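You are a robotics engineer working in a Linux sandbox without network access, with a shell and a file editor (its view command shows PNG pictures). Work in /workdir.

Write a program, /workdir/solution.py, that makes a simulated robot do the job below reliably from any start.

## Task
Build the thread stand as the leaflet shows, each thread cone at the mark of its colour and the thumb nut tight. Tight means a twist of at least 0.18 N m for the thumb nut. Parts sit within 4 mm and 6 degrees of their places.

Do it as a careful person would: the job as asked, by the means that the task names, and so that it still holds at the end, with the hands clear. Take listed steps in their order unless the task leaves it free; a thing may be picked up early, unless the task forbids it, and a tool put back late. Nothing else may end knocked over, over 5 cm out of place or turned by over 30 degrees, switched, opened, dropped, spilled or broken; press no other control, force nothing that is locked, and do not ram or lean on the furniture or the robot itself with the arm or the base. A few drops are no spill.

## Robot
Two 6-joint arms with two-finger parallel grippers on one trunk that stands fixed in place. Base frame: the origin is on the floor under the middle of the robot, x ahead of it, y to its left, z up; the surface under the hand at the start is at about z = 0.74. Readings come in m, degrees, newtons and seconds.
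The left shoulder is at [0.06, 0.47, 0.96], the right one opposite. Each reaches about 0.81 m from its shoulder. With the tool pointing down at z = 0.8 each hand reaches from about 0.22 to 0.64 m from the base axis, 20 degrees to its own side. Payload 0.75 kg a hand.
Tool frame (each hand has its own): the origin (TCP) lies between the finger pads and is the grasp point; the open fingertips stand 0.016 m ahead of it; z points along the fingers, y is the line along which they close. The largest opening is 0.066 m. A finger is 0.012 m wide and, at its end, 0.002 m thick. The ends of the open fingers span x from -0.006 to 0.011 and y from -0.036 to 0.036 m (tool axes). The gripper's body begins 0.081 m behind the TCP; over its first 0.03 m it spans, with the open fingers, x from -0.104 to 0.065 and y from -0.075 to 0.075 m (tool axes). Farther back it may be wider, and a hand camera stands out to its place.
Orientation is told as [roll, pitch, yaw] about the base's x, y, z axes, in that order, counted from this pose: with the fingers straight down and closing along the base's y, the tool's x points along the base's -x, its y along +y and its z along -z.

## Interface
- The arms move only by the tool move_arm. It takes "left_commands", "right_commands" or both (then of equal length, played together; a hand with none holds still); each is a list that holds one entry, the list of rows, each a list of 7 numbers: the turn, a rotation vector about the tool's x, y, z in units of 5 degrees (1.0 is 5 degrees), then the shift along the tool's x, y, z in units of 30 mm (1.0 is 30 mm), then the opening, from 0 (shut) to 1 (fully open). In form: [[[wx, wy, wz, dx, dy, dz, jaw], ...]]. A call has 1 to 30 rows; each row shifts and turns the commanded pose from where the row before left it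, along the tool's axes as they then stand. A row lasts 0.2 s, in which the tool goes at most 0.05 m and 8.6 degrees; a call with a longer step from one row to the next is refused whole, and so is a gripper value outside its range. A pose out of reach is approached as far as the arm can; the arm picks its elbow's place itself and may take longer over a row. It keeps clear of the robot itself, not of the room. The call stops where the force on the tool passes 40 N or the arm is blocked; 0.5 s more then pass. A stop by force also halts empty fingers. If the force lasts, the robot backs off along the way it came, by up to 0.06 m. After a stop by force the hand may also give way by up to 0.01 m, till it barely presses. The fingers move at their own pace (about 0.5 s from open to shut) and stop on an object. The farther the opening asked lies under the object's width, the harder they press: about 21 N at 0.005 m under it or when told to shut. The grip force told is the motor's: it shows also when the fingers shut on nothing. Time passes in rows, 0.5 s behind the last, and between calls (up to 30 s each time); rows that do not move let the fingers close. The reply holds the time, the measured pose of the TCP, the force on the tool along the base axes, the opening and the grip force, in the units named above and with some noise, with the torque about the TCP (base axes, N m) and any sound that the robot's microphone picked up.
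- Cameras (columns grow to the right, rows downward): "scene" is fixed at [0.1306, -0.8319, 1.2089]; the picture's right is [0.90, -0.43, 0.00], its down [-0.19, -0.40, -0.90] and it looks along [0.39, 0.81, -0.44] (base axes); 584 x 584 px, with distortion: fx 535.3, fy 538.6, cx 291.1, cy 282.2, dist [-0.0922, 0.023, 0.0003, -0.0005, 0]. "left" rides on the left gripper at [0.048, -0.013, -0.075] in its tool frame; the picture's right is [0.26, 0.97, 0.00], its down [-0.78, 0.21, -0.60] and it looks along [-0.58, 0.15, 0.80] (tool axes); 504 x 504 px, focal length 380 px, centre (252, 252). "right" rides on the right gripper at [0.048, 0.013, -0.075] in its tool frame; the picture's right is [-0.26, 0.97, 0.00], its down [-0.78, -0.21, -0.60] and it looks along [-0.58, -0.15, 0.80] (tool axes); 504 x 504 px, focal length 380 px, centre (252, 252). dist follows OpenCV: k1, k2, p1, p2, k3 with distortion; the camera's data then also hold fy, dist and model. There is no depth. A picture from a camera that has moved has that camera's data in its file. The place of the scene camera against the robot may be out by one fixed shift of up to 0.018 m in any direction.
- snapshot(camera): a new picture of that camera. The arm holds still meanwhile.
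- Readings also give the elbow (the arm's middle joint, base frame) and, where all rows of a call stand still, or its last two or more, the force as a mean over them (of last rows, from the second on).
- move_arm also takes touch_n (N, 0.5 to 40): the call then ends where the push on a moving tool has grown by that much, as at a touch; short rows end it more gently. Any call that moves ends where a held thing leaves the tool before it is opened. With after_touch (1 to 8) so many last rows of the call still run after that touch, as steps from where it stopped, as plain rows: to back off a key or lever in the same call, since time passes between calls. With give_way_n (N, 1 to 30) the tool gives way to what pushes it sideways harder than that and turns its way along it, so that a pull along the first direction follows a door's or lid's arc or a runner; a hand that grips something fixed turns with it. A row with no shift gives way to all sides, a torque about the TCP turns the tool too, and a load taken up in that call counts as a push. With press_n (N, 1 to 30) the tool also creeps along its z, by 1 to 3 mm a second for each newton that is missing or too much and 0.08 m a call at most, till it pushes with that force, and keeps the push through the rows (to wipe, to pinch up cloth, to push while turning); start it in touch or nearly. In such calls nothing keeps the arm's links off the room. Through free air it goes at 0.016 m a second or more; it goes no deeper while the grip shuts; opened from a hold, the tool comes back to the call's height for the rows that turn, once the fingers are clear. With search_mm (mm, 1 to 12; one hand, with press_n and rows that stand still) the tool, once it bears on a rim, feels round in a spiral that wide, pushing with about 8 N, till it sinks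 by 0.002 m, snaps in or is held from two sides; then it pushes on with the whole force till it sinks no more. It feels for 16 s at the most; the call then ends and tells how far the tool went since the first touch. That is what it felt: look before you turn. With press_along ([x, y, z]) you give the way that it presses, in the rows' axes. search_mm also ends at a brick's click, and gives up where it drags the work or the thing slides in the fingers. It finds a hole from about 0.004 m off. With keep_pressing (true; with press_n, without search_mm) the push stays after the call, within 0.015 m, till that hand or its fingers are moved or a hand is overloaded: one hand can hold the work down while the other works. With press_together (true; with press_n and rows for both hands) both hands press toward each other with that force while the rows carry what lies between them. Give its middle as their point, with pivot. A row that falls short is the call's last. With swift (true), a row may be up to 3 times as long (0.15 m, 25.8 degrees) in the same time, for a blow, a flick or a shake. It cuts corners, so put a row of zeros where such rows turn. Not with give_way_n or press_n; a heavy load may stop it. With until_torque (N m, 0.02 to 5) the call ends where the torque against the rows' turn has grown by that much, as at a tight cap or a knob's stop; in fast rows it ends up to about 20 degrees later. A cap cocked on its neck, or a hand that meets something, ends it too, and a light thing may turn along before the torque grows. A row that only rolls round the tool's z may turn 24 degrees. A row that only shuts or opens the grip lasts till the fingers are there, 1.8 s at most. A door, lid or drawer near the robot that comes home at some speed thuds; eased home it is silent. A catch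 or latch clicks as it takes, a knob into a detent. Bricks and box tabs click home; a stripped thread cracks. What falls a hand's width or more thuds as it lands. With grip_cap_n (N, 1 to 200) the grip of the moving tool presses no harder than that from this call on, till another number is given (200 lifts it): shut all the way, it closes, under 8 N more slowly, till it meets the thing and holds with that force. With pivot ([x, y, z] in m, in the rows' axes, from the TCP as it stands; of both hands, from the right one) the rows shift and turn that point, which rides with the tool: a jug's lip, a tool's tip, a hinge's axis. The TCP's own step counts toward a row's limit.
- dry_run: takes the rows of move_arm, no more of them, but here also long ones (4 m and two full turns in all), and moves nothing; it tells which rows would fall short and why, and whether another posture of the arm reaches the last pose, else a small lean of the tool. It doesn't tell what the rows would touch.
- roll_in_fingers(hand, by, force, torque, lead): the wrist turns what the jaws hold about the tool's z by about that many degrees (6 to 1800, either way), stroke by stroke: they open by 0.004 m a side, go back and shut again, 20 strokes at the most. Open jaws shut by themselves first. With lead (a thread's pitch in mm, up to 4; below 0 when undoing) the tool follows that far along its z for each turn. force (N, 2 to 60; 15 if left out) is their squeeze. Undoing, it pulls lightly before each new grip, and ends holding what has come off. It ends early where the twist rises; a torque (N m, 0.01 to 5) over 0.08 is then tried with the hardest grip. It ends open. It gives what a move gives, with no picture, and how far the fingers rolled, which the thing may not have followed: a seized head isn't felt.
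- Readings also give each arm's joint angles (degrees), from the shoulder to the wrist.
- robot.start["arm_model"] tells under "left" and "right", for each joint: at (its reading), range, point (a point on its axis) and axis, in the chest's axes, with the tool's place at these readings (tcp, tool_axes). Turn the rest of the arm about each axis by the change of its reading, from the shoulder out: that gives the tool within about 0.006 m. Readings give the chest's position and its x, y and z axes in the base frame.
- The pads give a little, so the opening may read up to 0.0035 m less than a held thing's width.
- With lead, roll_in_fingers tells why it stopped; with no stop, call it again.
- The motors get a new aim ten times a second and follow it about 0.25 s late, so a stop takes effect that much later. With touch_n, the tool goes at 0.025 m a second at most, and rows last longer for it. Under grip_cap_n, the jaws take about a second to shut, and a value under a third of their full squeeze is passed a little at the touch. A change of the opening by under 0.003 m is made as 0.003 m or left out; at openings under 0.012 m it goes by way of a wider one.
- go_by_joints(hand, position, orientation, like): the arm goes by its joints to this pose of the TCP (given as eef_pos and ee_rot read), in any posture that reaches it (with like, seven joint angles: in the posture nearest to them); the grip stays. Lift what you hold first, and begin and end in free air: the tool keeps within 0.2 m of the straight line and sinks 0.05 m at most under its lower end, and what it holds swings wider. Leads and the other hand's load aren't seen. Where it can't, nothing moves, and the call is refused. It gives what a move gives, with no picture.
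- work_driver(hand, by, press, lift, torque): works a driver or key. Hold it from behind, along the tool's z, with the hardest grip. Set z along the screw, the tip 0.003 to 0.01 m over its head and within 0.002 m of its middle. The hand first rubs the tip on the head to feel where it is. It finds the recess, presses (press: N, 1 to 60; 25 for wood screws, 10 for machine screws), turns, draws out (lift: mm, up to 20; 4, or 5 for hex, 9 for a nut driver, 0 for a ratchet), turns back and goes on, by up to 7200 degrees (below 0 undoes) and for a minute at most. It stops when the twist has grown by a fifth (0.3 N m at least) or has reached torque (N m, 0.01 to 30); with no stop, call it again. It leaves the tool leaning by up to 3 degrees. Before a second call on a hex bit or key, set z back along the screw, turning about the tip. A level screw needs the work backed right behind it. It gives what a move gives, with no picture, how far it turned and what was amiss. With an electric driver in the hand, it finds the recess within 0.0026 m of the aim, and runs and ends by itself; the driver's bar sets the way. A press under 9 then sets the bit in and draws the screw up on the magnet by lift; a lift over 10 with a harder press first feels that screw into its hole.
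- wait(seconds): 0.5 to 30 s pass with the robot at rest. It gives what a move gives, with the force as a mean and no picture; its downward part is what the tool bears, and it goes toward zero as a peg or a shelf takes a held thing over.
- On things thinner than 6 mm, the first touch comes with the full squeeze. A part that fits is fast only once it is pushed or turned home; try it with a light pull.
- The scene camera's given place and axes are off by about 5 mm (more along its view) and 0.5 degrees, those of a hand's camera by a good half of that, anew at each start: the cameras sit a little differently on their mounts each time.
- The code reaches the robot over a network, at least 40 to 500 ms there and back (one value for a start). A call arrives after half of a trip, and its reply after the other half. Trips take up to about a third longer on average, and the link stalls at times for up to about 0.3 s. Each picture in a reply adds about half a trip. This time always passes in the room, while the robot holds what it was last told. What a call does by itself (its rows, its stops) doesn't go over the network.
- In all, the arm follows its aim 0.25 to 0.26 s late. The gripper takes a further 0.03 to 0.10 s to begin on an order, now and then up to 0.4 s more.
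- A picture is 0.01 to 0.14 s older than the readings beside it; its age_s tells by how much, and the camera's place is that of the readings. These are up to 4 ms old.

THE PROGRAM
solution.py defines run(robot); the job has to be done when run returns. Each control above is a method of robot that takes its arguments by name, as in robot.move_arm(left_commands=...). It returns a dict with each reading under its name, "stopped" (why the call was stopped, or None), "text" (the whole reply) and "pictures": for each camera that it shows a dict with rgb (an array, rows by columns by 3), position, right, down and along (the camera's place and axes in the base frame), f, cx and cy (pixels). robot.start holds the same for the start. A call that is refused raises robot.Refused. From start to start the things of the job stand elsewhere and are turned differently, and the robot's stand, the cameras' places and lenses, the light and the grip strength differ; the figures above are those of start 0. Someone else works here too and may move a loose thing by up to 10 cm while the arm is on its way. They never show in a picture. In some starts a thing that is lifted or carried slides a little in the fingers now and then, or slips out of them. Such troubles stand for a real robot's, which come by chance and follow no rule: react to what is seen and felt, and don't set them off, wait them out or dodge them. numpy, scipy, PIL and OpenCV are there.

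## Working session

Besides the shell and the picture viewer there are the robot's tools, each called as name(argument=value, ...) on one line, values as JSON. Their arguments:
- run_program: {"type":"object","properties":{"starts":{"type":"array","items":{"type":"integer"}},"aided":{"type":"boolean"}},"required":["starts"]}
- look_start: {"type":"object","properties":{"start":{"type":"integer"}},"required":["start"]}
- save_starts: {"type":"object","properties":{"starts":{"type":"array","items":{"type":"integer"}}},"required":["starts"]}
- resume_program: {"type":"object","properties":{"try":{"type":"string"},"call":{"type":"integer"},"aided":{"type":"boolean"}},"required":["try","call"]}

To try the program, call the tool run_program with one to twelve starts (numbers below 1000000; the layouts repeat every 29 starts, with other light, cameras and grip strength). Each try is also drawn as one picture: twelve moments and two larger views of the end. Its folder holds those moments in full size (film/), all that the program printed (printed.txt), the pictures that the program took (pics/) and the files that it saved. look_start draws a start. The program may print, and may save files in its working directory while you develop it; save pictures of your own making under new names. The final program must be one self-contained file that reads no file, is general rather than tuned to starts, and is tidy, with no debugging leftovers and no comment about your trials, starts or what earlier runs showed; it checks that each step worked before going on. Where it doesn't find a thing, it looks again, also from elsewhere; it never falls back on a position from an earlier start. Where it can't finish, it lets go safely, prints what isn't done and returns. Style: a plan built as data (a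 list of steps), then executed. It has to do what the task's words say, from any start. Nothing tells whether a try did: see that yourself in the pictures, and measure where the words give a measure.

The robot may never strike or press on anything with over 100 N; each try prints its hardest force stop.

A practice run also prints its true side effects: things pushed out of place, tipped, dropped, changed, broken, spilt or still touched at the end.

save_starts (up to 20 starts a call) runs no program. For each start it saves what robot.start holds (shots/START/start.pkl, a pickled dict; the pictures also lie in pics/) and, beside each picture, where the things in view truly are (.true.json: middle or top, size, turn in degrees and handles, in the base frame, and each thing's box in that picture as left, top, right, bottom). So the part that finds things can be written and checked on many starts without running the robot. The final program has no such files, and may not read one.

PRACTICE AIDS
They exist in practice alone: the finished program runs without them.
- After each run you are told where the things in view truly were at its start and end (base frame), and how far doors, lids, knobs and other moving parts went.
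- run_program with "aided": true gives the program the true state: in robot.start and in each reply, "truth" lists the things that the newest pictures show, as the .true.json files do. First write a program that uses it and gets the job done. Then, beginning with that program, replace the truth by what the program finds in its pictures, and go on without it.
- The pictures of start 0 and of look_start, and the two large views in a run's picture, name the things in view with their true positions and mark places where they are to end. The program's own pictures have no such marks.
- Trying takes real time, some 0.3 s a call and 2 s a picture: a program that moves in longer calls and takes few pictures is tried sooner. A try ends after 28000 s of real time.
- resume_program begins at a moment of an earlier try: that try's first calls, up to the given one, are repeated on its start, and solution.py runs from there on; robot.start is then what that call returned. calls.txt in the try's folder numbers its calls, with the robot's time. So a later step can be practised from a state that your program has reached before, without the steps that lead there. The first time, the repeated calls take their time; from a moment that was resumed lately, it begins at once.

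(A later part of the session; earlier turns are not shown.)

```bash
cd /workdir && cat src/65_watch.py src/70_grasp.py
```

```text
class Watch:
    """Finds the things with the hand cameras, and keeps the world up to date."""

    SURVEY = [(0.33, 0.14, 0), (0.25, 0.26, 0), (0.33, 0.42, 0), (0.52, 0.38, 0.08), (0.64, 0.46, 0.03), (0.68, 0.3, 0.03), (0.5, 0.24, 0)]

    def __init__(self, world, arms, calibration):
        self.world, self.arms, self.calibration = world, arms, calibration
        self.rng, self.views = np.random.default_rng(0), []

    def look_at(self, arm, target, distance, steep=68 * DEG, skip=()):
        """A list of one picture of a point, or an empty one if the arm has no sight of it."""
        pose = next(self.world.viewpoints(arm, target, distance, self.rng, steep, skip), None)
        return [] if pose is None else self.look_from(arm, pose)

    def look_from(self, arm, pose):
        self.use(arm)
        self.world.go(arm, pose)
        return [arm.look()]

    def use(self, arm):
        """Makes room for an arm."""
        for other in self.arms.values():
            if other is not arm:
                self.world.go_home(other)

    def nearer(self, point):
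        """The arm to look at a point with: an empty one, on that side if possible."""
        return min(self.arms.values(), key=lambda arm: (bool(arm.held), -point[1] * SIDE[arm.hand]))

    def calibrate(self, arm, pictures):
        """Pictures the base from the poses that tell most about the arm's errors."""
        calibration, world, hand, good = self.calibration, self.world, arm.hand, 0
        self.use(arm)
        for _ in range(pictures + 8):
            if calibration.sightings:
                base = world.one('base').pose
                poses = [pose for y in (-0.06, 0, 0.06) for pose in islice(world.viewpoints(
                    arm, carry(base, [-0.02, y, 0.02]), 0.26, self.rng, self.rng.uniform(35, 85) * DEG,
                    world.all('base')), 15)]
            else:
                middle = np.array([0.47, 0.07, TABLE]) + self.rng.uniform(-0.03, 0.03, 3)
                poses = list(islice(world.viewpoints(arm, middle, 0.28, self.rng), 1))
            if not poses:
                continue
            world.go(arm, max(poses, key=lambda pose: np.linalg.slogdet(
                calibration.doubt(hand, joints_for(hand, pose)) + 4 * calibration.SCATTER)[1]))
            view = arm.look()
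            calibration.add_fingers(view)
            calibration.place(view).screens = world.screens(world.all('base'))
            fit = fit_base(view, base, 55) if calibration.sightings else None
            if fit is None or fit.support < 0.75:
                fit = search_base(view)
            if fit and fit.support > 0.75 and fit.count > 150:
                calibration.add(hand, view.motors, fit)
                if not world.all('base'):
                    world.things.append(Thing(KINDS['base'], fit.pose))
                world.shift(world.one('base'), calibration.base())
                self.views.append(view)
                good += 1
            if good == pictures:
                return
        raise Trouble(f'the {hand} camera does not find the base')

    def survey(self):
        """Finds the table's edges and everything on it."""
        world, fresh = self.world, []
        for hand, arm in self.arms.items():
            for x, y, z in self.SURVEY:
                fresh += self.look_at(arm, np.array([x, y * SIDE[hand] + 0.03, TABLE + z]), 0.33)
        views = [self.calibration.place(view) for view in self.views] + fresh
        world.table = table_outline(fresh)
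        for _ in range(10):
            for kind in KINDS.values():
                while not kind.racked and len(world.all(kind.name)) < kind.count and self.enter(views, kind):
                    pass
            missing = [kind for kind in KINDS.values() if len(world.all(kind.name)) < kind.count]
            if not missing:
                world.known, world.marks, self.views = True, self.read_marks(views), []
                return
            for kind in (missing[0], missing[-1]):
                views += self.look_where_unseen(views, world.table, kind)
        raise Trouble('not found: ' + ', '.join(kind.name for kind in missing))

    def look_where_unseen(self, views, area, kind):
        """One more picture: the one that adds most to what the pictures so far show of an area."""
        world, rng, screens = self.world, self.rng, self.world.screens()
        grid = cells(*(np.arange(a + 0.008, b, 0.02) for a, b in zip(*area)), TABLE + kind.level * MM)
        grid = grid[clearance(np.c_[grid, np.zeros(len(grid))], world.solids_of(world.things)) > 0.005]
        need = 0.1 ** sum(Camera(view.pose, view.blind, screens).covers(grid) for view in views) * np.ones(len(grid))
        options = []
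        empty = [arm for arm in self.arms.values() if not arm.held]
        for target, arm in product(rng.choice(grid, 5, p=need / need.sum()), empty):
            mount = camera_mount(arm.hand)
            blind = finger_mask(mount, FULL_OPENING)
            options += [(Camera(pose @ mount, blind, screens).covers(grid) @ need, arm, pose)
                        for pose in islice(world.viewpoints(arm, target, 0.26, rng, rng.uniform(55, 90) * DEG), 3)]
        return self.look_from(*max(options, key=first)[1:]) if options else []

    def enter(self, views, kind):
        """Adds one more thing of a kind to the world, if the pictures show one."""
        world = self.world
        things = [Thing(kind, np.eye(4))]
        if kind.name == 'rack':
            things += [Thing(KINDS[name], hole, things[0]) for name, hole in rack_holes()]
        world.things += things
        if not self.spot(views, things[0], world.table):
            del world.things[-len(things):]
        return things[0] in world.things

    def guesses(self, views, thing, area):
        """Poses at which a thing may stand as it should."""
        kind = thing.kind
        if kind.name == 'leaflet':
            return hunches(views, kind, (area[0] + [0.2, 0.3], area[1] - [0.1, 0.3]), 4,
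                           yaws=np.arange(-16, 17) * DEG, solids=[box((0, -0.21, -1), (0.012, 0.21, 1))])
        if kind.name == 'base':
            return hunches(views, kind, area, 4, yaws=yaw_of(thing.pose) + np.arange(-30, 31, 2) * DEG)
        if kind.name == 'rack':
            return self.rack_guesses(views, thing, area)
        if kind.name == 'guide arm':
            poses = hunches(views, kind, (area[0] - 0.06, area[1] + 0.06), 5)
            return poses + [pose @ frame([-0.116, 0, 0], rot_z(np.pi)) for pose in poses]
        if kind.racked:
            return [self.world.one('rack').pose @ hole for name, hole in rack_holes() if name == kind.name]
        return hunches(views, kind, area, 5 + 3 * kind.count)

    def rack_guesses(self, views, rack, area):
        """The rack is found by the black top of a mast in it, and turned about that until its edges fit."""
        shape, masts = self.world.shape_of(rack), [t for t in self.world.group(rack) if t.kind.paint == 'black']
        tops = [(top, inv(mast.pose) @ rack.pose) for mast in masts[::-1]
                for top in hunches(views, mast.kind, area, 4, frame(UP * RACK_FLOOR * MM), [0])]
        for yaws, (top, seat) in product(np.split(np.arange(-60, 300, 3) * DEG, [40]), tops):
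            poses = [top @ frame(R=rot_z(yaw)) @ seat for yaw in yaws]
            for view in best_views(views, shape, poses[len(poses) // 2])[:2]:
                yield max((view.sweep(shape, pose, 24, 2) for pose in poses), key=itemgetter(1))[0]

    def mishaps(self, views, kind, area):
        """Poses at which a part may have come to rest after a fall."""
        if kind.racked:
            return fallen_rods(views, kind)
        rests = [raised(rest, height) for rest in kind.rests for height in (0, 0.016)]
        return [pose for rest in rests for pose in hunches(
            views, kind, area, 3, rest, np.arange(24) * 15 * DEG if rest[2, 2] < 0.5 else None)]

    def likeliest(self, views, thing, area):
        """The pose, apart from all other things, at which the pictures best show one like this; and how well."""
        world, group = self.world, self.world.group(thing)
        shape, best = world.shape_of(thing), (0.0, None)
        others = world.solids_of(other for other in world.things if other not in group
                                 and not (thing.kind.racked and other.kind.name == 'rack'))
        for view in views:
            view.screens = world.screens(group)
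        core = np.array([[*solid.pose[:3, 3], solid.half.min() / 2] for solid in shape.solids])

        def free(pose):
            balls = carry_balls(pose, core)
            room = clearance(np.r_[balls, [[*pose[:3, 3], 0]]], others).min()
            return room > 0 and balls[:, 2].min() > TABLE and world.on_table(balls).any()

        for guess in filter(free, self.guesses(views, thing, area)):
            support, pose = confirm(views, shape, guess)
            if 0.35 < support < 0.8:
                support, pose = max((support, pose), confirm(views, shape, pose, 20 * MM), key=first)
            best = max(best, (support * free(pose), pose), key=first)
            if best[0] > 0.76 and thing.kind.name != 'guide arm':      # its bar alone fits either way round
                break
        if best[0] < SURE and thing.lost and thing.kind.width:
            views = [unexplained(view, area) for view in views[-5:]]
            for guess in self.mishaps(views, thing.kind, area):
                support, pose = triangulate(views, shape, guess)
                pose = pose if thing.kind.turns else laid(pose[:3, 3], pose[:3, 2])
                best = max(best, ((support - 0.05) * free(pose), pose), key=first)
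        return best

    def spot(self, views, thing, area):
        """Moves a thing to where the pictures show it. A doubtful sighting gets a closer look."""
        support, pose = self.likeliest(views, thing, area)
        if FOUND - 0.07 < support < SURE:
            middle = carry(pose, thing.kind.shape.data[:, :3].mean(0))
            views += self.look_at(self.nearer(middle), middle, 0.24, skip=self.world.group(thing))
            support, pose = self.likeliest(views, thing, area)
        if support > FOUND:
            self.world.shift(thing, pose)
            thing.host = self.world.one('rack') if thing.upright and thing.kind.racked else None
        return support > FOUND

    def read_marks(self, views):
        """The colour of the mark at each boss."""
        base, votes = self.world.one('base').pose, np.zeros((4, 4))
        for view, (i, (_, y)) in product(views, enumerate(BOSSES)):
            view.screens = self.world.screens(self.world.all('base'))
            patch = carry(base, cells(np.array([-58, -55, -52]), y + np.array([-22, -15, 15, 22]), 12) * MM)
            uv = view.project(patch[view.shows(patch)])
            votes[i] += [sample(view.paint(colour), uv).sum() for colour in COLOURS]
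        order = max(permutations(range(4)), key=lambda order: votes[range(4), order].sum())
        return [COLOURS[i] for i in order]

    def fit(self, view, thing, off=8 * MM):
        """Fits a thing on the table, with all that sits in it, near its last place. None if it is out of sight."""
        world = self.world
        view.screens, view.lenience = world.screens(world.group(thing)), 0.45
        shape, guess = world.shape_of(thing), levelled(thing.pose) if thing.upright else thing.pose
        fit = locate(view, shape, guess, off)
        if fit.support > FOUND and fit.count > 14:
            world.shift(thing, fit.pose)
            return True
        return False if view.outline(shape, guess)[4].sum() > 26 else None

    def fit_loose(self, view, shape, guess, cov, poses, shifts):
        """Fits a part near a guess, or else near that one of many poses and shifts which suits much better."""
        fit = Fit(view, shape, guess, cov, reaches=(7, 5, 3, 2, 1.5))
        scores = [view.scan(shape, pose, shifts) * (1 - 0.15 * norm(gap(guess, pose)[3:]) ** 0.5 - 3 * norm(shifts, axis=1))
                  for pose in poses]
        i, j = np.unravel_index(np.argmax(scores), np.shape(scores))
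        other = Fit(view, shape, nudged(poses[i], np.r_[shifts[j], 0, 0, 0]), cov, reaches=(4, 3, 2, 1.5))
        return other if other.support > fit.support + 0.07 else fit

    def fit_alone(self, view, thing, cov, rise=0.0):
        """Fits a part that sits on its mate, up to `rise` higher than thought."""
        view.screens, view.lenience = self.world.screens([thing]), 0.6
        shifts = np.arange(0, rise + MM, MM)[:, None] * UP
        fit = self.fit_loose(view, thing.kind.shape, thing.pose, cov, [thing.pose], shifts)
        if fit.support > FOUND and fit.count > 8:
            thing.pose = fit.pose
        return thing.pose is fit.pose

    def fit_held(self, view, arm):
        """Measures how a part sits between the fingers, where it may have slid or swung."""
        def swung(most, step):
            return [frame(PAD, rot_y(a * DEG)) @ frame(-PAD) @ arm.in_hand for a in range(-most, most + 1, step)]

        own = copy(view)
        own.pose, own.doubt = self.calibration.mount(arm.hand), self.calibration.SCATTER
        own.screens, own.lenience = [], 0.7
        shift = lever(arm.in_hand[:3, 3] - PAD)
        cov = shift @ np.diag(np.r_[np.array([1.5, 0.3, 2]) * MM, np.array([0.7, 3, 1]) * DEG] ** 2) @ shift.T
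        kind, axis = arm.held.kind, arm.in_hand[:3, 2]
        shifts = np.array(list(product(range(-42 if kind.top > 0.09 else -26, 27), range(-6, 7)))) @ [axis, np.cross(axis, [0, 1, 0])] * MM
        fit = self.fit_loose(own, kind.shape, arm.in_hand, cov, swung(26, 2), shifts)
        if fit.support < FOUND + 0.05:
            spins = [frame(R=rot_z(spin)) for spin in np.arange(-44, 45, 4) * DEG] if kind.turns == 4 else []
            poses = swung(90, 3) + [pose @ spin for pose in swung(4, 4) for spin in spins]
            wide = self.fit_loose(own, kind.shape, arm.in_hand, cov, poses, shifts)
            fit = wide if wide.support > fit.support + 0.1 else fit
        if fit.support > FOUND:
            arm.in_hand = fit.pose
        arm.held.pose = arm.part
        return fit.support > FOUND

    def search(self, thing):
        """Looks for a thing that is not at its last place: first around it, then farther off."""
        world, last = self.world, np.r_[thing.place[:2], TABLE]
        world.shift(thing, levelled(thing.pose))
        skip, world.known = world.group(thing), False
        try:
            for span, pictures in ((0.13, 4), (0.3, 6), (1.0, 12)):
                area = np.maximum(last[:2] - span, world.table[0]), np.minimum(last[:2] + span, world.table[1])
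                views = self.look_at(self.nearer(last), last, 0.28, skip=skip)
                for _ in range(pictures):
                    if self.spot(views, thing, area):
                        thing.lost = False
                        return
                    views += self.look_where_unseen(views, area, thing.kind)
        finally:
            world.known = True
        raise Trouble(f'the {thing.kind.name} is not to be found')


# ------------------------------------------------------------------ choosing grips

TILTS = np.array([0, 10, 20, 28, 35, 42, 50, 60, 70, 90, 115]) * DEG
HOVER = 0.05
END_OVER_END = frame(UP * KINDS['pin'].top, rot_y(np.pi))
Grip = namedtuple('Grip', 'cost tool')


def alike(kind, pose):
    """All poses in which a part looks as it does in this one."""
    turns = kind.turns or 24
    poses = [pose @ frame(R=rot_z(2 * np.pi * k / turns)) for k in range(turns)]
    if kind.name == 'pin' and pose[2, 2] < 0.7:
        poses += [turned @ END_OVER_END for turned in poses]
    return poses


def least_cost(grips):
    return min((grip.cost for grip in grips.values()), default=np.inf)


def opening_for(kind):
    return min(kind.width * MM + 0.014, FULL_OPENING)


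def hover_for(kind):
    """How far over its grip the tool stands well clear of a part."""
    return max(HOVER, kind.top - kind.grip * MM + 0.035)


def tools_on(kind, pose, tilt, side=0.0):
    """The poses in which the tool grips a part, with its fingertips just clear of what that rests on.

    Only the guide arm is gripped from several sides; from two of them a finger stands over its stem.
    """
    grip = tool_pose(UP * kind.grip * MM, side, tilt) @ frame(-PAD * [kind.name != 'thumb nut', 1, 1])
    floor = max(carry(pose, kind.shape.data[:, :3])[:, 2].min(), TABLE) + min(1.5, kind.width / 16) * MM
    floor += GUIDE_BAR * MM * abs(np.sin(side))
    fingers, tools = np.concatenate(finger_hulls(kind.width * MM)), []
    slides = (0, 0.026) if kind.name == 'pin' and pose[2, 2] < 0.7 else (0,)
    for tool in (turned @ raised(grip, slide) for turned in alike(kind, pose) for slide in slides):
        rise = max(0, floor - carry(tool, fingers)[:, 2].min())
        if rise < 10 * MM and (pose[2, 2] > 0.7 or abs(tool[2, 1]) < 0.13):
            tools.append(raised(tool, rise))
    return tools


class Planner:
    """Chooses arms, grips and places to put things down."""

    def __init__(self, world):
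        self.world, self.failed = world, []       # tool poses at which the last tries went wrong

    def easiest(self, hand, tools, lift, balls, skip, slack=0):
        """Of some tool poses, the one that the arm works at best, from there up to `lift` above it."""
        options, best = [], Grip(np.inf, None)
        for tool in tools:
            path = [reachable(hand, tool, slack)]
            path += [reachable(hand, raised(tool, lift), 2 * slack)] if path[0] is not None else []
            if path[-1] is not None:
                stretch = max(norm(wrist_of(hand, raised(tool, h))) for h in (0, lift))
                cost = (np.arccos(np.clip(-tool[2, 2], -1, 1)) / (30 * DEG) + abs(path[0][3]) / (50 * DEG)
                        + abs(path[0][5]) / (150 * DEG) + ramp(stretch, 0.56, REACH) + ramp(stretch, 0.3, 0.2)
                        + ramp(path[0][4], 22 * DEG, 12 * DEG))
                cost += 3 * sum(apart(tool, other) < 0.04 for other in self.failed)
                options.append((cost, tool, path))
        for cost, tool, path in sorted(options, key=first):
            if cost >= best.cost:
                break
            room = self.world.room(hand, path, balls, skip).min()
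            cost += 3 * ramp(room, 9 * MM, 2 * MM) * (tool[2, 3] > TABLE + 0.03 or room < 4 * MM)
            cost += 4 * ramp(clearance(arm_balls(hand, path[0], balls), TRUNK.solids).min(), 0.03, 0.012)
            if room > (2 - 4 * slack) * MM and cost < best.cost:
                best = Grip(cost, tool)
        return best

    def grips(self, thing, pose, lift=None, only=None, skip=()):
        """The best tool pose for each way (hand, tilt, side) to hold a part that has this pose."""
        kind, grips = thing.kind, {}
        balls = body_balls(opening_for(kind))
        sides = np.arange(4 if kind.turns == 1 else 1) * np.pi / 2
        for way in only or product(SIDE, TILTS, sides):
            hand, tilt, side = way
            if norm(pose[:3, 3] - shoulder(hand)) < 0.9 and (tilt < 80 * DEG or pose[2, 2] < 0.7):
                tools = tools_on(kind, pose, tilt, side)
                grip = self.easiest(hand, tools, lift or hover_for(kind), balls, [thing, *skip])
                if grip.tool is not None:
                    grips[way] = Grip(grip.cost + 0.4 * max(0, tilt / DEG - 28) + 4 * abs(np.sin(side)), grip.tool)
        return grips

    def hindrances(self, things):
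        """The cost of the best grip on one of some parts if its neighbours go, those, and the room to keep."""
        loose, options = [other for other in self.world.things if other.loose], []
        for thing in things:
            for (hand, _, _), grip in self.grips(thing, thing.pose, skip=loose).items():
                balls = arm_balls(hand, joints_for(hand, grip.tool), body_balls(opening_for(thing.kind)))
                near = [other for other in loose if other is not thing
                        and clearance(balls, self.world.solids_of([other])).min() < 6 * MM]
                if near:
                    options.append((grip.cost + 3 * len(near), near, Solid(thing.pose, np.full(3, 0.13), True)))
        return min(options, key=first, default=(np.inf, [], None))

    @staticmethod
    def match(here, there):
        """The way to hold a part that suits two places best, and its cost."""
        return min(((here[way].cost + there[way].cost, way) for way in here if way in there),
                   default=(np.inf, None))

    def spots(self, thing, rest, keep_out=()):
        """Free places for a part that rests on the table in some way, each with the room around it."""
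        world, kind, upright = self.world, thing.kind, rest[2, 2] > 0.7
        others = world.solids_of(other for other in world.things if other is not thing) + list(keep_out)
        others += world.walls(0.03)
        balls, spots = carry_balls(rest, kind.shape.balls(0)), []
        for p in cells(*(np.arange(a + 0.04, b - 0.03, 0.03) for a, b in zip(*world.table)), TABLE):
            for yaw in np.arange(0, 2 * np.pi / ((kind.turns or 8) if upright else 1), np.pi / 4):
                placed = carry_balls(frame(p, rot_z(yaw)), balls)
                if norm(p - thing.place) > 0.05 and world.on_table(placed, 0.02 if upright else 0.06).all():
                    room = clearance(placed, others).min()
                    if room > (0.012 if kind.turns == 1 else 0.02):
                        spots.append((frame(p, rot_z(yaw)) @ rest, min(room, *(p[:2] - world.table[0] - 0.03))))
        return spots

    def best_spot(self, thing, spots, here, there, giver, taker):
        """The cost of passing a part on by way of the best of some spots, that spot, and the first way to hold it."""
        kind, best = thing.kind, (np.inf, None, None)
        ample = max(0.05, min(kind.top, 0.09))
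        ways = {way for way in here if way[0] == giver} | {way for way in there if way[0] == taker}

        def bother(spot):
            far = max(norm((spot[0][:3, 3] - shoulder(hand))[:2]) for hand in (giver, taker))
            move = gap(thing.pose, spot[0])
            return (max(far, 0.45) - 2 * min(spot[1], ample) + 0.2 * norm(move[:3])
                    + 0.02 * norm(move[3:]) * (kind.turns == 1))

        ranked, enough = sorted(spots, key=bother), 10 if thing.upright and not kind.turns else 40
        for tried, (pose, room) in enumerate(ranked[:enough] + ranked[enough:13 * enough:5]):
            if tried >= 2 * enough and best[0] < 12:
                break
            between = self.grips(thing, pose, only=ways if pose[2, 2] > 0.7 else None)
            far, before = (norm(place - shoulder(taker)) for place in (pose[:3, 3], thing.place))
            onward = 40 + 60 * far if pose[2, 2] > 0.7 else 80 + least_cost(between)
            if kind.turns == 1 and far > max(before - 0.02, 0.68):
                onward = np.inf
            cost, way = self.match(here, between)
            cost += min(self.match(between, there)[0], onward) + 2 * ramp(room, ample, 0.02)
            best = min(best, (cost, pose, way), key=first)
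        return best

    def stopover(self, thing, here, there, keep_out=()):
        """The same over the whole table and both hands. A part is only laid down if it cannot be stood up."""
        for rest in thing.kind.rests:
            spots = self.spots(thing, rest, keep_out)
            hands = product({way[0] for way in here}, {way[0] for way in there} or SIDE)
            best = min((self.best_spot(thing, spots, here, there, *pair) for pair in sorted(hands)), key=first)
            if best[0] < np.inf:
                return best
        raise Trouble(f'no place to put the {thing.kind.name} down')

    def release_pose(self, arm, pose, lift, slack=1, there=False):
        """The tool pose at which the held part has this pose, or one like it. An arm that is there stays as it is."""
        kind = arm.held.kind
        tools = [turned @ inv(arm.in_hand) for turned in alike(kind, pose)]
        tools = [tool for tool in tools if pose[2, 2] > 0.7 or abs(tool[2, 1]) < 0.13]
        tools.sort(key=lambda tool: norm(gap(arm.pose, tool)[3:]))
        for options in (tools[:1], tools[:3]) if there else (tools,):
            tool = self.easiest(arm.hand, options, lift, body_balls(opening_for(kind)), [arm.held], slack).tool
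            if tool is not None:
                return tool
        raise Trouble(f'the {kind.name} cannot be brought to its place as it is held')
```

```bash
cd /workdir && cat src/80_work.py src/85_drag.py
```

```text
# ------------------------------------------------------------------ handling parts

class Seat(namedtuple('Seat', 'x y z entry mate')):
    """A part's place in the base's frame (mm), the height at which its foot meets its mate, and that mate."""

    @property
    def pose(self):
        return frame(np.array(self[:3]) * MM)

    @property
    def depth(self):
        return (self.entry - self.z) * MM


def seat_for(name, boss=0):
    mast = {'lower mast': (12, SOCKET_TOP, None), 'upper mast': (107, 147, 'lower mast'),
            'guide arm': (204, 240, 'upper mast'), 'thumb nut': (226, 240, 'guide arm')}
    spool = {'pin': (12, BOSS_TOP), 'plate': (BOSS_TOP, 112)}
    return Seat(*SOCKET, *mast[name]) if name in mast else Seat(*BOSSES[boss], *spool.get(name, (40.8, 112)), None)


def lift_at(kind, seat):
    """How far the hand rises to be clear of a seat, with the part or without it."""
    return max(seat.depth, kind.top - kind.grip * MM) + 0.018


class Handler:
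    """Picks parts up and puts them down."""

    def __init__(self, robot):
        self.robot, self.calibration, self.world = robot, Calibration(), World()
        self.arms = {hand: Arm(robot, hand, self.calibration) for hand in SIDE}
        self.watch, self.planner = Watch(self.world, self.arms, self.calibration), Planner(self.world)

    @property
    def base(self):
        return self.world.one('base')

    @property
    def goal(self):
        """The place of the base at which the right hand stands upright over the socket."""
        x = max(self.world.table[0][0] + 0.076, 0.29)
        ahead = x + SOCKET[0] * MM - shoulder('right')[0]
        return frame([x, min(shoulder('right')[1] + np.sqrt(0.53 ** 2 - ahead ** 2), 0.0), TABLE])

    def ready(self, arm):
        """Prepares an empty hand for fine work."""
        self.watch.use(arm)
        arm.renew()
        arm.jaw = 1.0

    def pick(self, thing, way, tool):
        """Grips a part in the given way and lifts it."""
        world, watch, kind, arm = self.world, self.watch, thing.kind, self.arms[way[0]]
        hover, seated = hover_for(kind), thing.host is self.base
        self.ready(arm)
        self.planner.failed.append(tool)
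        world.go(arm, raised(tool, hover))
        if not watch.fit(arm.look(), thing.host or thing, 10 * MM):
            (thing.host or thing).lost = True
            raise Trouble(f'the {kind.name} is not at its place')
        tool = min(tools_on(kind, thing.pose, *way[1:]), key=lambda option: apart(option, tool), default=tool)
        arm.jaw = opening_for(kind) / FULL_OPENING
        arm.settle(raised(tool, hover - 0.02), PAD, 2 * MM, 5 * MM, 2 * DEG)
        arm.line(raised(tool, 3 * MM))
        arm.settle(tool, PAD, 1.2 * MM, 1.0 * MM, 1.2 * DEG, 5)
        arm.in_hand = inv(arm.pose) @ thing.pose
        if kind.name == 'pin' and arm.in_hand[2, 2] > 0:
            arm.in_hand = arm.in_hand @ END_OVER_END
        arm.in_hand[1, 3] -= carry(arm.in_hand, UP * kind.grip * MM)[1]
        arm.grip(0)
        if not arm.grips(kind):
            arm.grip(opening_for(kind))
            arm.line(raised(tool, hover))
            (thing.host or thing).lost = True
            raise Trouble(f'the fingers missed the {kind.name}')
        arm.held, thing.held, thing.host, self.planner.failed = thing, True, None, []
        width = arm.width
        arm.line(raised(arm.pose, thing.seat.depth + 0.015 if seated else HOVER), 6 * MM, free=False)
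        if abs(arm.width - width) > 1.5 * MM:
            watch.fit_held(arm.look(), arm)
        return arm

    def let_go(self, arm, lift):
        thing = arm.held
        thing.pose, thing.held, thing.lost, arm.held = arm.part, False, True, None
        arm.grip(opening_for(thing.kind))
        arm.line(raised(arm.pose, lift), 8 * MM)
        arm.grip(FULL_OPENING)

    def put_down(self, arm, pose):
        thing = arm.held
        self.world.go(arm, raised(self.planner.release_pose(arm, pose, HOVER), 0.6 * HOVER))
        self.watch.fit_held(arm.look(), arm)
        tool = self.planner.release_pose(arm, pose, HOVER, there=True)
        arm.settle(raised(tool, 6 * MM), arm.in_hand[:3, 3], 3 * MM, 2 * MM, 1.2 * DEG)
        arm.line(raised(tool, -1.5 * MM), 2 * MM, free=False)
        self.let_go(arm, HOVER)
        thing.lost = not self.watch.fit(arm.look(), thing)
        if thing.lost:
            raise Trouble(f'the {thing.kind.name} is not where it was put')

    def set_down(self, arm):
        """Gets the held part out of the hand, at the nearest place that suits."""
        thing, rack = arm.held, self.world.one('rack')
        spots = [sorted(map(first, self.planner.spots(thing, rest)), key=lambda T: norm(gap(T, arm.part)[:3]))[:90:3]
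                 for rest in thing.kind.rests]
        holes = [rack.pose @ hole for name, hole in rack_holes() if name == thing.kind.name]
        holes = [hole for hole in holes if all(norm(hole[:3, 3] - other.place) > 0.01 for other in self.world.things)]
        for pose in sum(spots, holes):
            with suppress(Trouble):
                self.planner.release_pose(arm, pose, HOVER, slack=0)
                return self.put_down(arm, pose)
            if not arm.held:
                return
        raise Trouble(f'no place to put the {thing.kind.name} down')

    def empty_hands(self):
        for arm in self.arms.values():
            if arm.held:
                self.set_down(arm)

    def stand_clear(self):
        self.empty_hands()
        for arm in self.arms.values():
            self.world.go_home(arm)

    def grips_at_seat(self, thing, seat, base):
        """The ways to hold a part at its seat; there a steep one costs more than a stopover does."""
        grips = self.planner.grips(thing, base @ seat.pose, lift_at(thing.kind, seat))
        return {way: Grip(cost + 0.7 * max(0, way[1] / DEG - thing.kind.tilt), tool)
                for way, (cost, tool) in grips.items()}

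    def make_room(self, things, here, keep_out=(), depth=0):
        """If neighbours leave only awkward grips on some parts, moves one of them. Tells whether it did."""
        if least_cost(here) > 4 and depth < 3:
            cost, near, room = self.planner.hindrances(things)
            if cost < least_cost(here) - 1:
                self.set_aside(near, [*keep_out, room], depth + 1)
                return True
        if not here:
            raise Trouble(f'the {things[0].kind.name} cannot be reached')
        return False

    def set_aside(self, things, keep_out=(), depth=0):
        """Moves the handiest of some parts to where it will be easy to take later, or makes room for that."""
        options = [(thing, self.planner.grips(thing, thing.pose)) for thing in things]
        thing, here = min(options, key=lambda option: least_cost(option[1]))
        if not self.make_room(things, here, keep_out, depth):
            name, boss = thing.kind.name, 1 if thing.place[1] > 0 else 2
            boss = self.world.marks.index(name.split()[0]) if 'cone' in name else boss
            there = self.grips_at_seat(thing, seat_for(name, boss), self.goal)
            _, spot, way = self.planner.stopover(thing, here, there, keep_out)
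            self.put_down(self.pick(thing, way, here[way].tool), spot)

    def fetch(self, things, seat):
        """Picks up one of some like parts such that it can be brought to a seat, if need be by way of stopovers."""
        planner, kind = self.planner, things[0].kind
        for arm in self.arms.values():
            if arm.held in things:
                with suppress(Trouble):
                    planner.release_pose(arm, self.base.pose @ seat.pose, seat.depth + 0.01)
                    return arm
        self.empty_hands()
        for _ in range(7):
            there = self.grips_at_seat(things[0], seat, self.base.pose)
            if not there:
                break
            options = [(thing, planner.grips(thing, thing.pose)) for thing in things]
            thing, here = min(options, key=lambda option: (planner.match(option[1], there)[0], least_cost(option[1])))
            cost, way = planner.match(here, there)
            if way and (way[1] <= kind.tilt * DEG or kind.racked and way[1] < 55 * DEG):
                return self.pick(thing, way, here[way].tool)
            if not self.make_room(things, here):
                detour, spot, first_way = planner.stopover(thing, here, there)
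                if way and cost < detour + 2:
                    return self.pick(thing, way, here[way].tool)
                self.put_down(self.pick(thing, first_way, here[first_way].tool), spot)
        raise Trouble(f'the {kind.name} cannot be brought to its place')

    def check_seat(self, thing, views=()):
        """Looks whether a part is on its mate, and whether it sits at its place there."""
        watch, seat, last, views = self.watch, thing.seat, thing.pose, list(views)
        stack = [other for other in self.world.things if other.seat and other.seat[:2] == seat[:2]]
        for steep in (None, 50 * DEG, 30 * DEG, 60 * DEG):
            if steep:
                top = carry(self.base.pose @ seat.pose, UP * thing.kind.top * 0.7)
                views = watch.look_at(watch.nearer(top), top, 0.17, steep, stack)
            for view in views:
                thing.host = None
                if watch.fit(view, self.base, 4 * MM) is False:
                    continue
                thing.pose = self.base.pose @ seat.pose
                if watch.fit_alone(view, thing, spread(0.4, 2, 0.8, 1.5), seat.depth - 3 * MM):
                    last, thing.lost = thing.pose, False
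                    off = gap(self.base.pose @ seat.pose, thing.pose)
                    thing.fitted = bool(norm(off[:2]) < 4 * MM and abs(off[2]) < 3.2 * MM)
                thing.pose, thing.host = last, None if thing.lost else self.base
                if thing.fitted:
                    return

    def check_grip(self, arm):
        if arm.held:
            arm.grip(0)
            if arm.empty:
                self.let_go(arm, 0.02)

    def recover(self):
        """After trouble: finds out what the hands still hold, and looks for what has gone astray."""
        for arm in self.arms.values():
            self.check_grip(arm)
        for thing in self.world.things:
            if thing.lost and thing.seat and norm((thing.pose - self.base.pose @ thing.seat.pose)[:2, 3]) < 0.015:
                self.check_seat(thing)
            if thing.lost:
                self.watch.search(thing)


class Hauler(Handler):
    """Slides the base, with both hands, to within the reach of both arms."""

    FRICTION = 16.5

    @staticmethod
    def way_between(a, b):
        return [nudged(a, gap(a, b) * t) for t in np.linspace(0, 1, int(norm(gap(a, b)[:3]) / 0.008) + 2)]

    def legs(self):
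        """The ways that are left to go: toward the robot, and then sideways."""
        start, x = levelled(self.base.pose), self.goal[0, 3]
        corners = [start, frame([x, start[1, 3], TABLE]), self.goal]
        if abs(start[0, 3] - x) < 0.02:
            corners = corners[::2]
        return [self.way_between(a, b) for a, b in zip(corners, corners[1:]) if apart(a, b) > 0.014]

    def grips_on_base(self, way):
        """For each hand, its pose on an outer boss in the base's frame, closing along the way if it can."""
        world, grips = self.world, {}
        skip = [thing for thing in world.things if thing.loose] + [self.base]
        heading, balls = unit(gap(way[0], way[-1])[:3]), body_balls(0.04)
        for hand, boss in zip(SIDE, BOSSES[::3]):
            options = []
            for tilt, side in product(TILTS[:-2], np.arange(-90, 91, 15) * DEG):
                tool = tool_pose(np.array([*boss, 24]) * MM, side, tilt) @ frame(-PAD)
                placed = carry_balls(tool, balls)
                own_side = (placed[:, 1] * SIDE[hand] - placed[:, 3]).min() > 0.02
                if own_side and clearance(placed, self.base.kind.shape.solids).min() > -1.5 * MM:
                    cost = max(self.planner.easiest(hand, [pose @ tool], HOVER, balls, skip).cost
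                               for pose in way[::8] + way[-1:])
                    options.append((cost + 12 * (tool[:3, 0] @ heading / np.cos(tilt)) ** 2, tilt, side, tool))
            cost, _, _, grips[hand] = min(options)
            if cost == np.inf:
                raise Trouble(f'the {hand} hand cannot reach the base')
        return grips

    def in_the_way(self, legs, grips):
        """The loose parts that the base or the hands would meet."""
        swept = [self.base.kind.shape.solids_at(pose)[0] for way in legs for pose in way[1:]]
        hands = np.concatenate([arm_balls(hand, joints_for(hand, pose @ tool), body_balls(0.045))
                                for way, tools in zip(legs, grips) for hand, tool in tools.items()
                                for pose in way[::2] + way[-1:]])
        return [thing for thing in self.world.things if thing.loose and (
            clearance(carry_balls(thing.pose, thing.kind.shape.balls(0)), swept).min() < 0.015
            or clearance(hands, self.world.solids_of([thing])).min() < 0.012)]

    def clear_way(self, legs, grips):
        keep_out = [Solid(pose, np.array([0.075, 0.175, 0.1]), False)
                    for way in legs for pose in way[::2] + way[-1:]]
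        for _ in range(14):
            things = self.in_the_way(legs, grips)
            if not things:
                return
            self.set_aside([thing for thing in things if thing.kind.turns == 1] or things, keep_out)
        raise Trouble('the way of the base is not clear')

    def take_boss(self, arm, grip):
        arm.renew()
        arm.jaw = 1.0
        self.world.go(arm, raised(self.base.pose @ grip, HOVER))
        if not self.watch.fit(arm.look(), self.base):
            self.base.lost = True
            raise Trouble('the base is not at its place')
        tool = self.base.pose @ grip
        arm.jaw = 0.04 / FULL_OPENING
        arm.settle(raised(tool, 0.6 * HOVER), PAD, 2 * MM, 5 * MM, 2 * DEG)
        arm.line(raised(tool, 3 * MM))
        arm.settle(tool, PAD, 1.5 * MM, 1.5 * MM, 1.5 * DEG, 4)
        arm.grip(0)
        if abs(arm.width - 0.0225) > 4 * MM:
            raise Trouble('the fingers missed the base')

    def move_both(self, aims):
        """Moves both arms together; tells whether they went all the way."""
        rows = {hand + '_commands': [arm.rows(aims[hand], 2)[0]] for hand, arm in self.arms.items()}
        reply = self.robot.move_arm(**rows)
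        for hand, arm in self.arms.items():
            arm.note(reply, aims[hand][-1])
        return not reply['stopped']

    def drag(self, way):
        """Slides the base with both hands. The soft arms pull ahead by what friction holds back."""
        holds = {hand: inv(way[0]) @ arm.pose for hand, arm in self.arms.items()}
        widths = np.array([arm.width for arm in self.arms.values()])
        pulls, extras = ({hand: np.zeros(6) for hand in SIDE} for _ in range(2))
        for k in list(range(1, len(way), 3)) + [len(way) - 1] * 2:
            poses, aims = (way[k:k + 3] + way[-1:] * 3)[:3], {}
            for hand, arm in self.arms.items():
                heading = unit((poses[-1] @ holds[hand] - way[k - 1] @ holds[hand])[:3, 3])
                pull = np.r_[self.FRICTION / 2 * heading, 0, 0, 0] + extras[hand]
                aims[hand] = arm.aims([joints_for(hand, pose @ holds[hand]) for pose in poses],
                                      np.linspace(pulls[hand], pull, 4)[1:])
                pulls[hand] = pull
            went = self.move_both(aims)
            for hand, arm in self.arms.items():
                J = jacobian(hand, arm.q)[:2]
                lag = (poses[-1] @ holds[hand] - arm.pose)[:2, 3]
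                extras[hand][:2] = np.clip(extras[hand][:2] + 0.6 * np.linalg.solve(J / STIFFNESS @ J.T, lag), -10, 10)
            left, right = (carry(arm.pose, PAD) for arm in self.arms.values())
            row = frame([*(left + right)[:2] / 2, TABLE], rot_z(np.arctan2(*(left - right)[:2] * [-1, 1])))
            self.world.shift(self.base, row @ frame([-BOSSES[0][0] * MM, 0, 0]))
            if not went:
                return
            if abs(widths - [arm.width for arm in self.arms.values()]).max() > 1.2 * MM:
                break
        self.move_both({hand: arm.aims([arm.q] * 4, np.linspace(pulls[hand], 0, 5)[1:])
                        for hand, arm in self.arms.items()})

    def release(self):
        low = [arm for arm in self.arms.values() if arm.pose[2, 3] < TABLE + 0.07]
        for arm in low:
            arm.grip(0.04)
        for arm in low:
            arm.line(raised(arm.pose, HOVER))
            arm.grip(FULL_OPENING)

    def bring_base(self):
        self.empty_hands()
        for _ in range(8):
            legs = self.legs()
            if not legs:
                break
            grips = [self.grips_on_base(way) for way in legs]
            self.clear_way(legs, grips)
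            self.stand_clear()
            try:
                for hand, arm in self.arms.items():
                    self.take_boss(arm, grips[0][hand])
                self.drag(self.way_between(levelled(self.base.pose), legs[0][-1]))
            finally:
                self.release()
            if not self.watch.fit(self.arms['right'].look(), self.base, 20 * MM):
                self.base.lost = True
                self.recover()
        for arm in self.arms.values():
            self.watch.calibrate(arm, 3)
```

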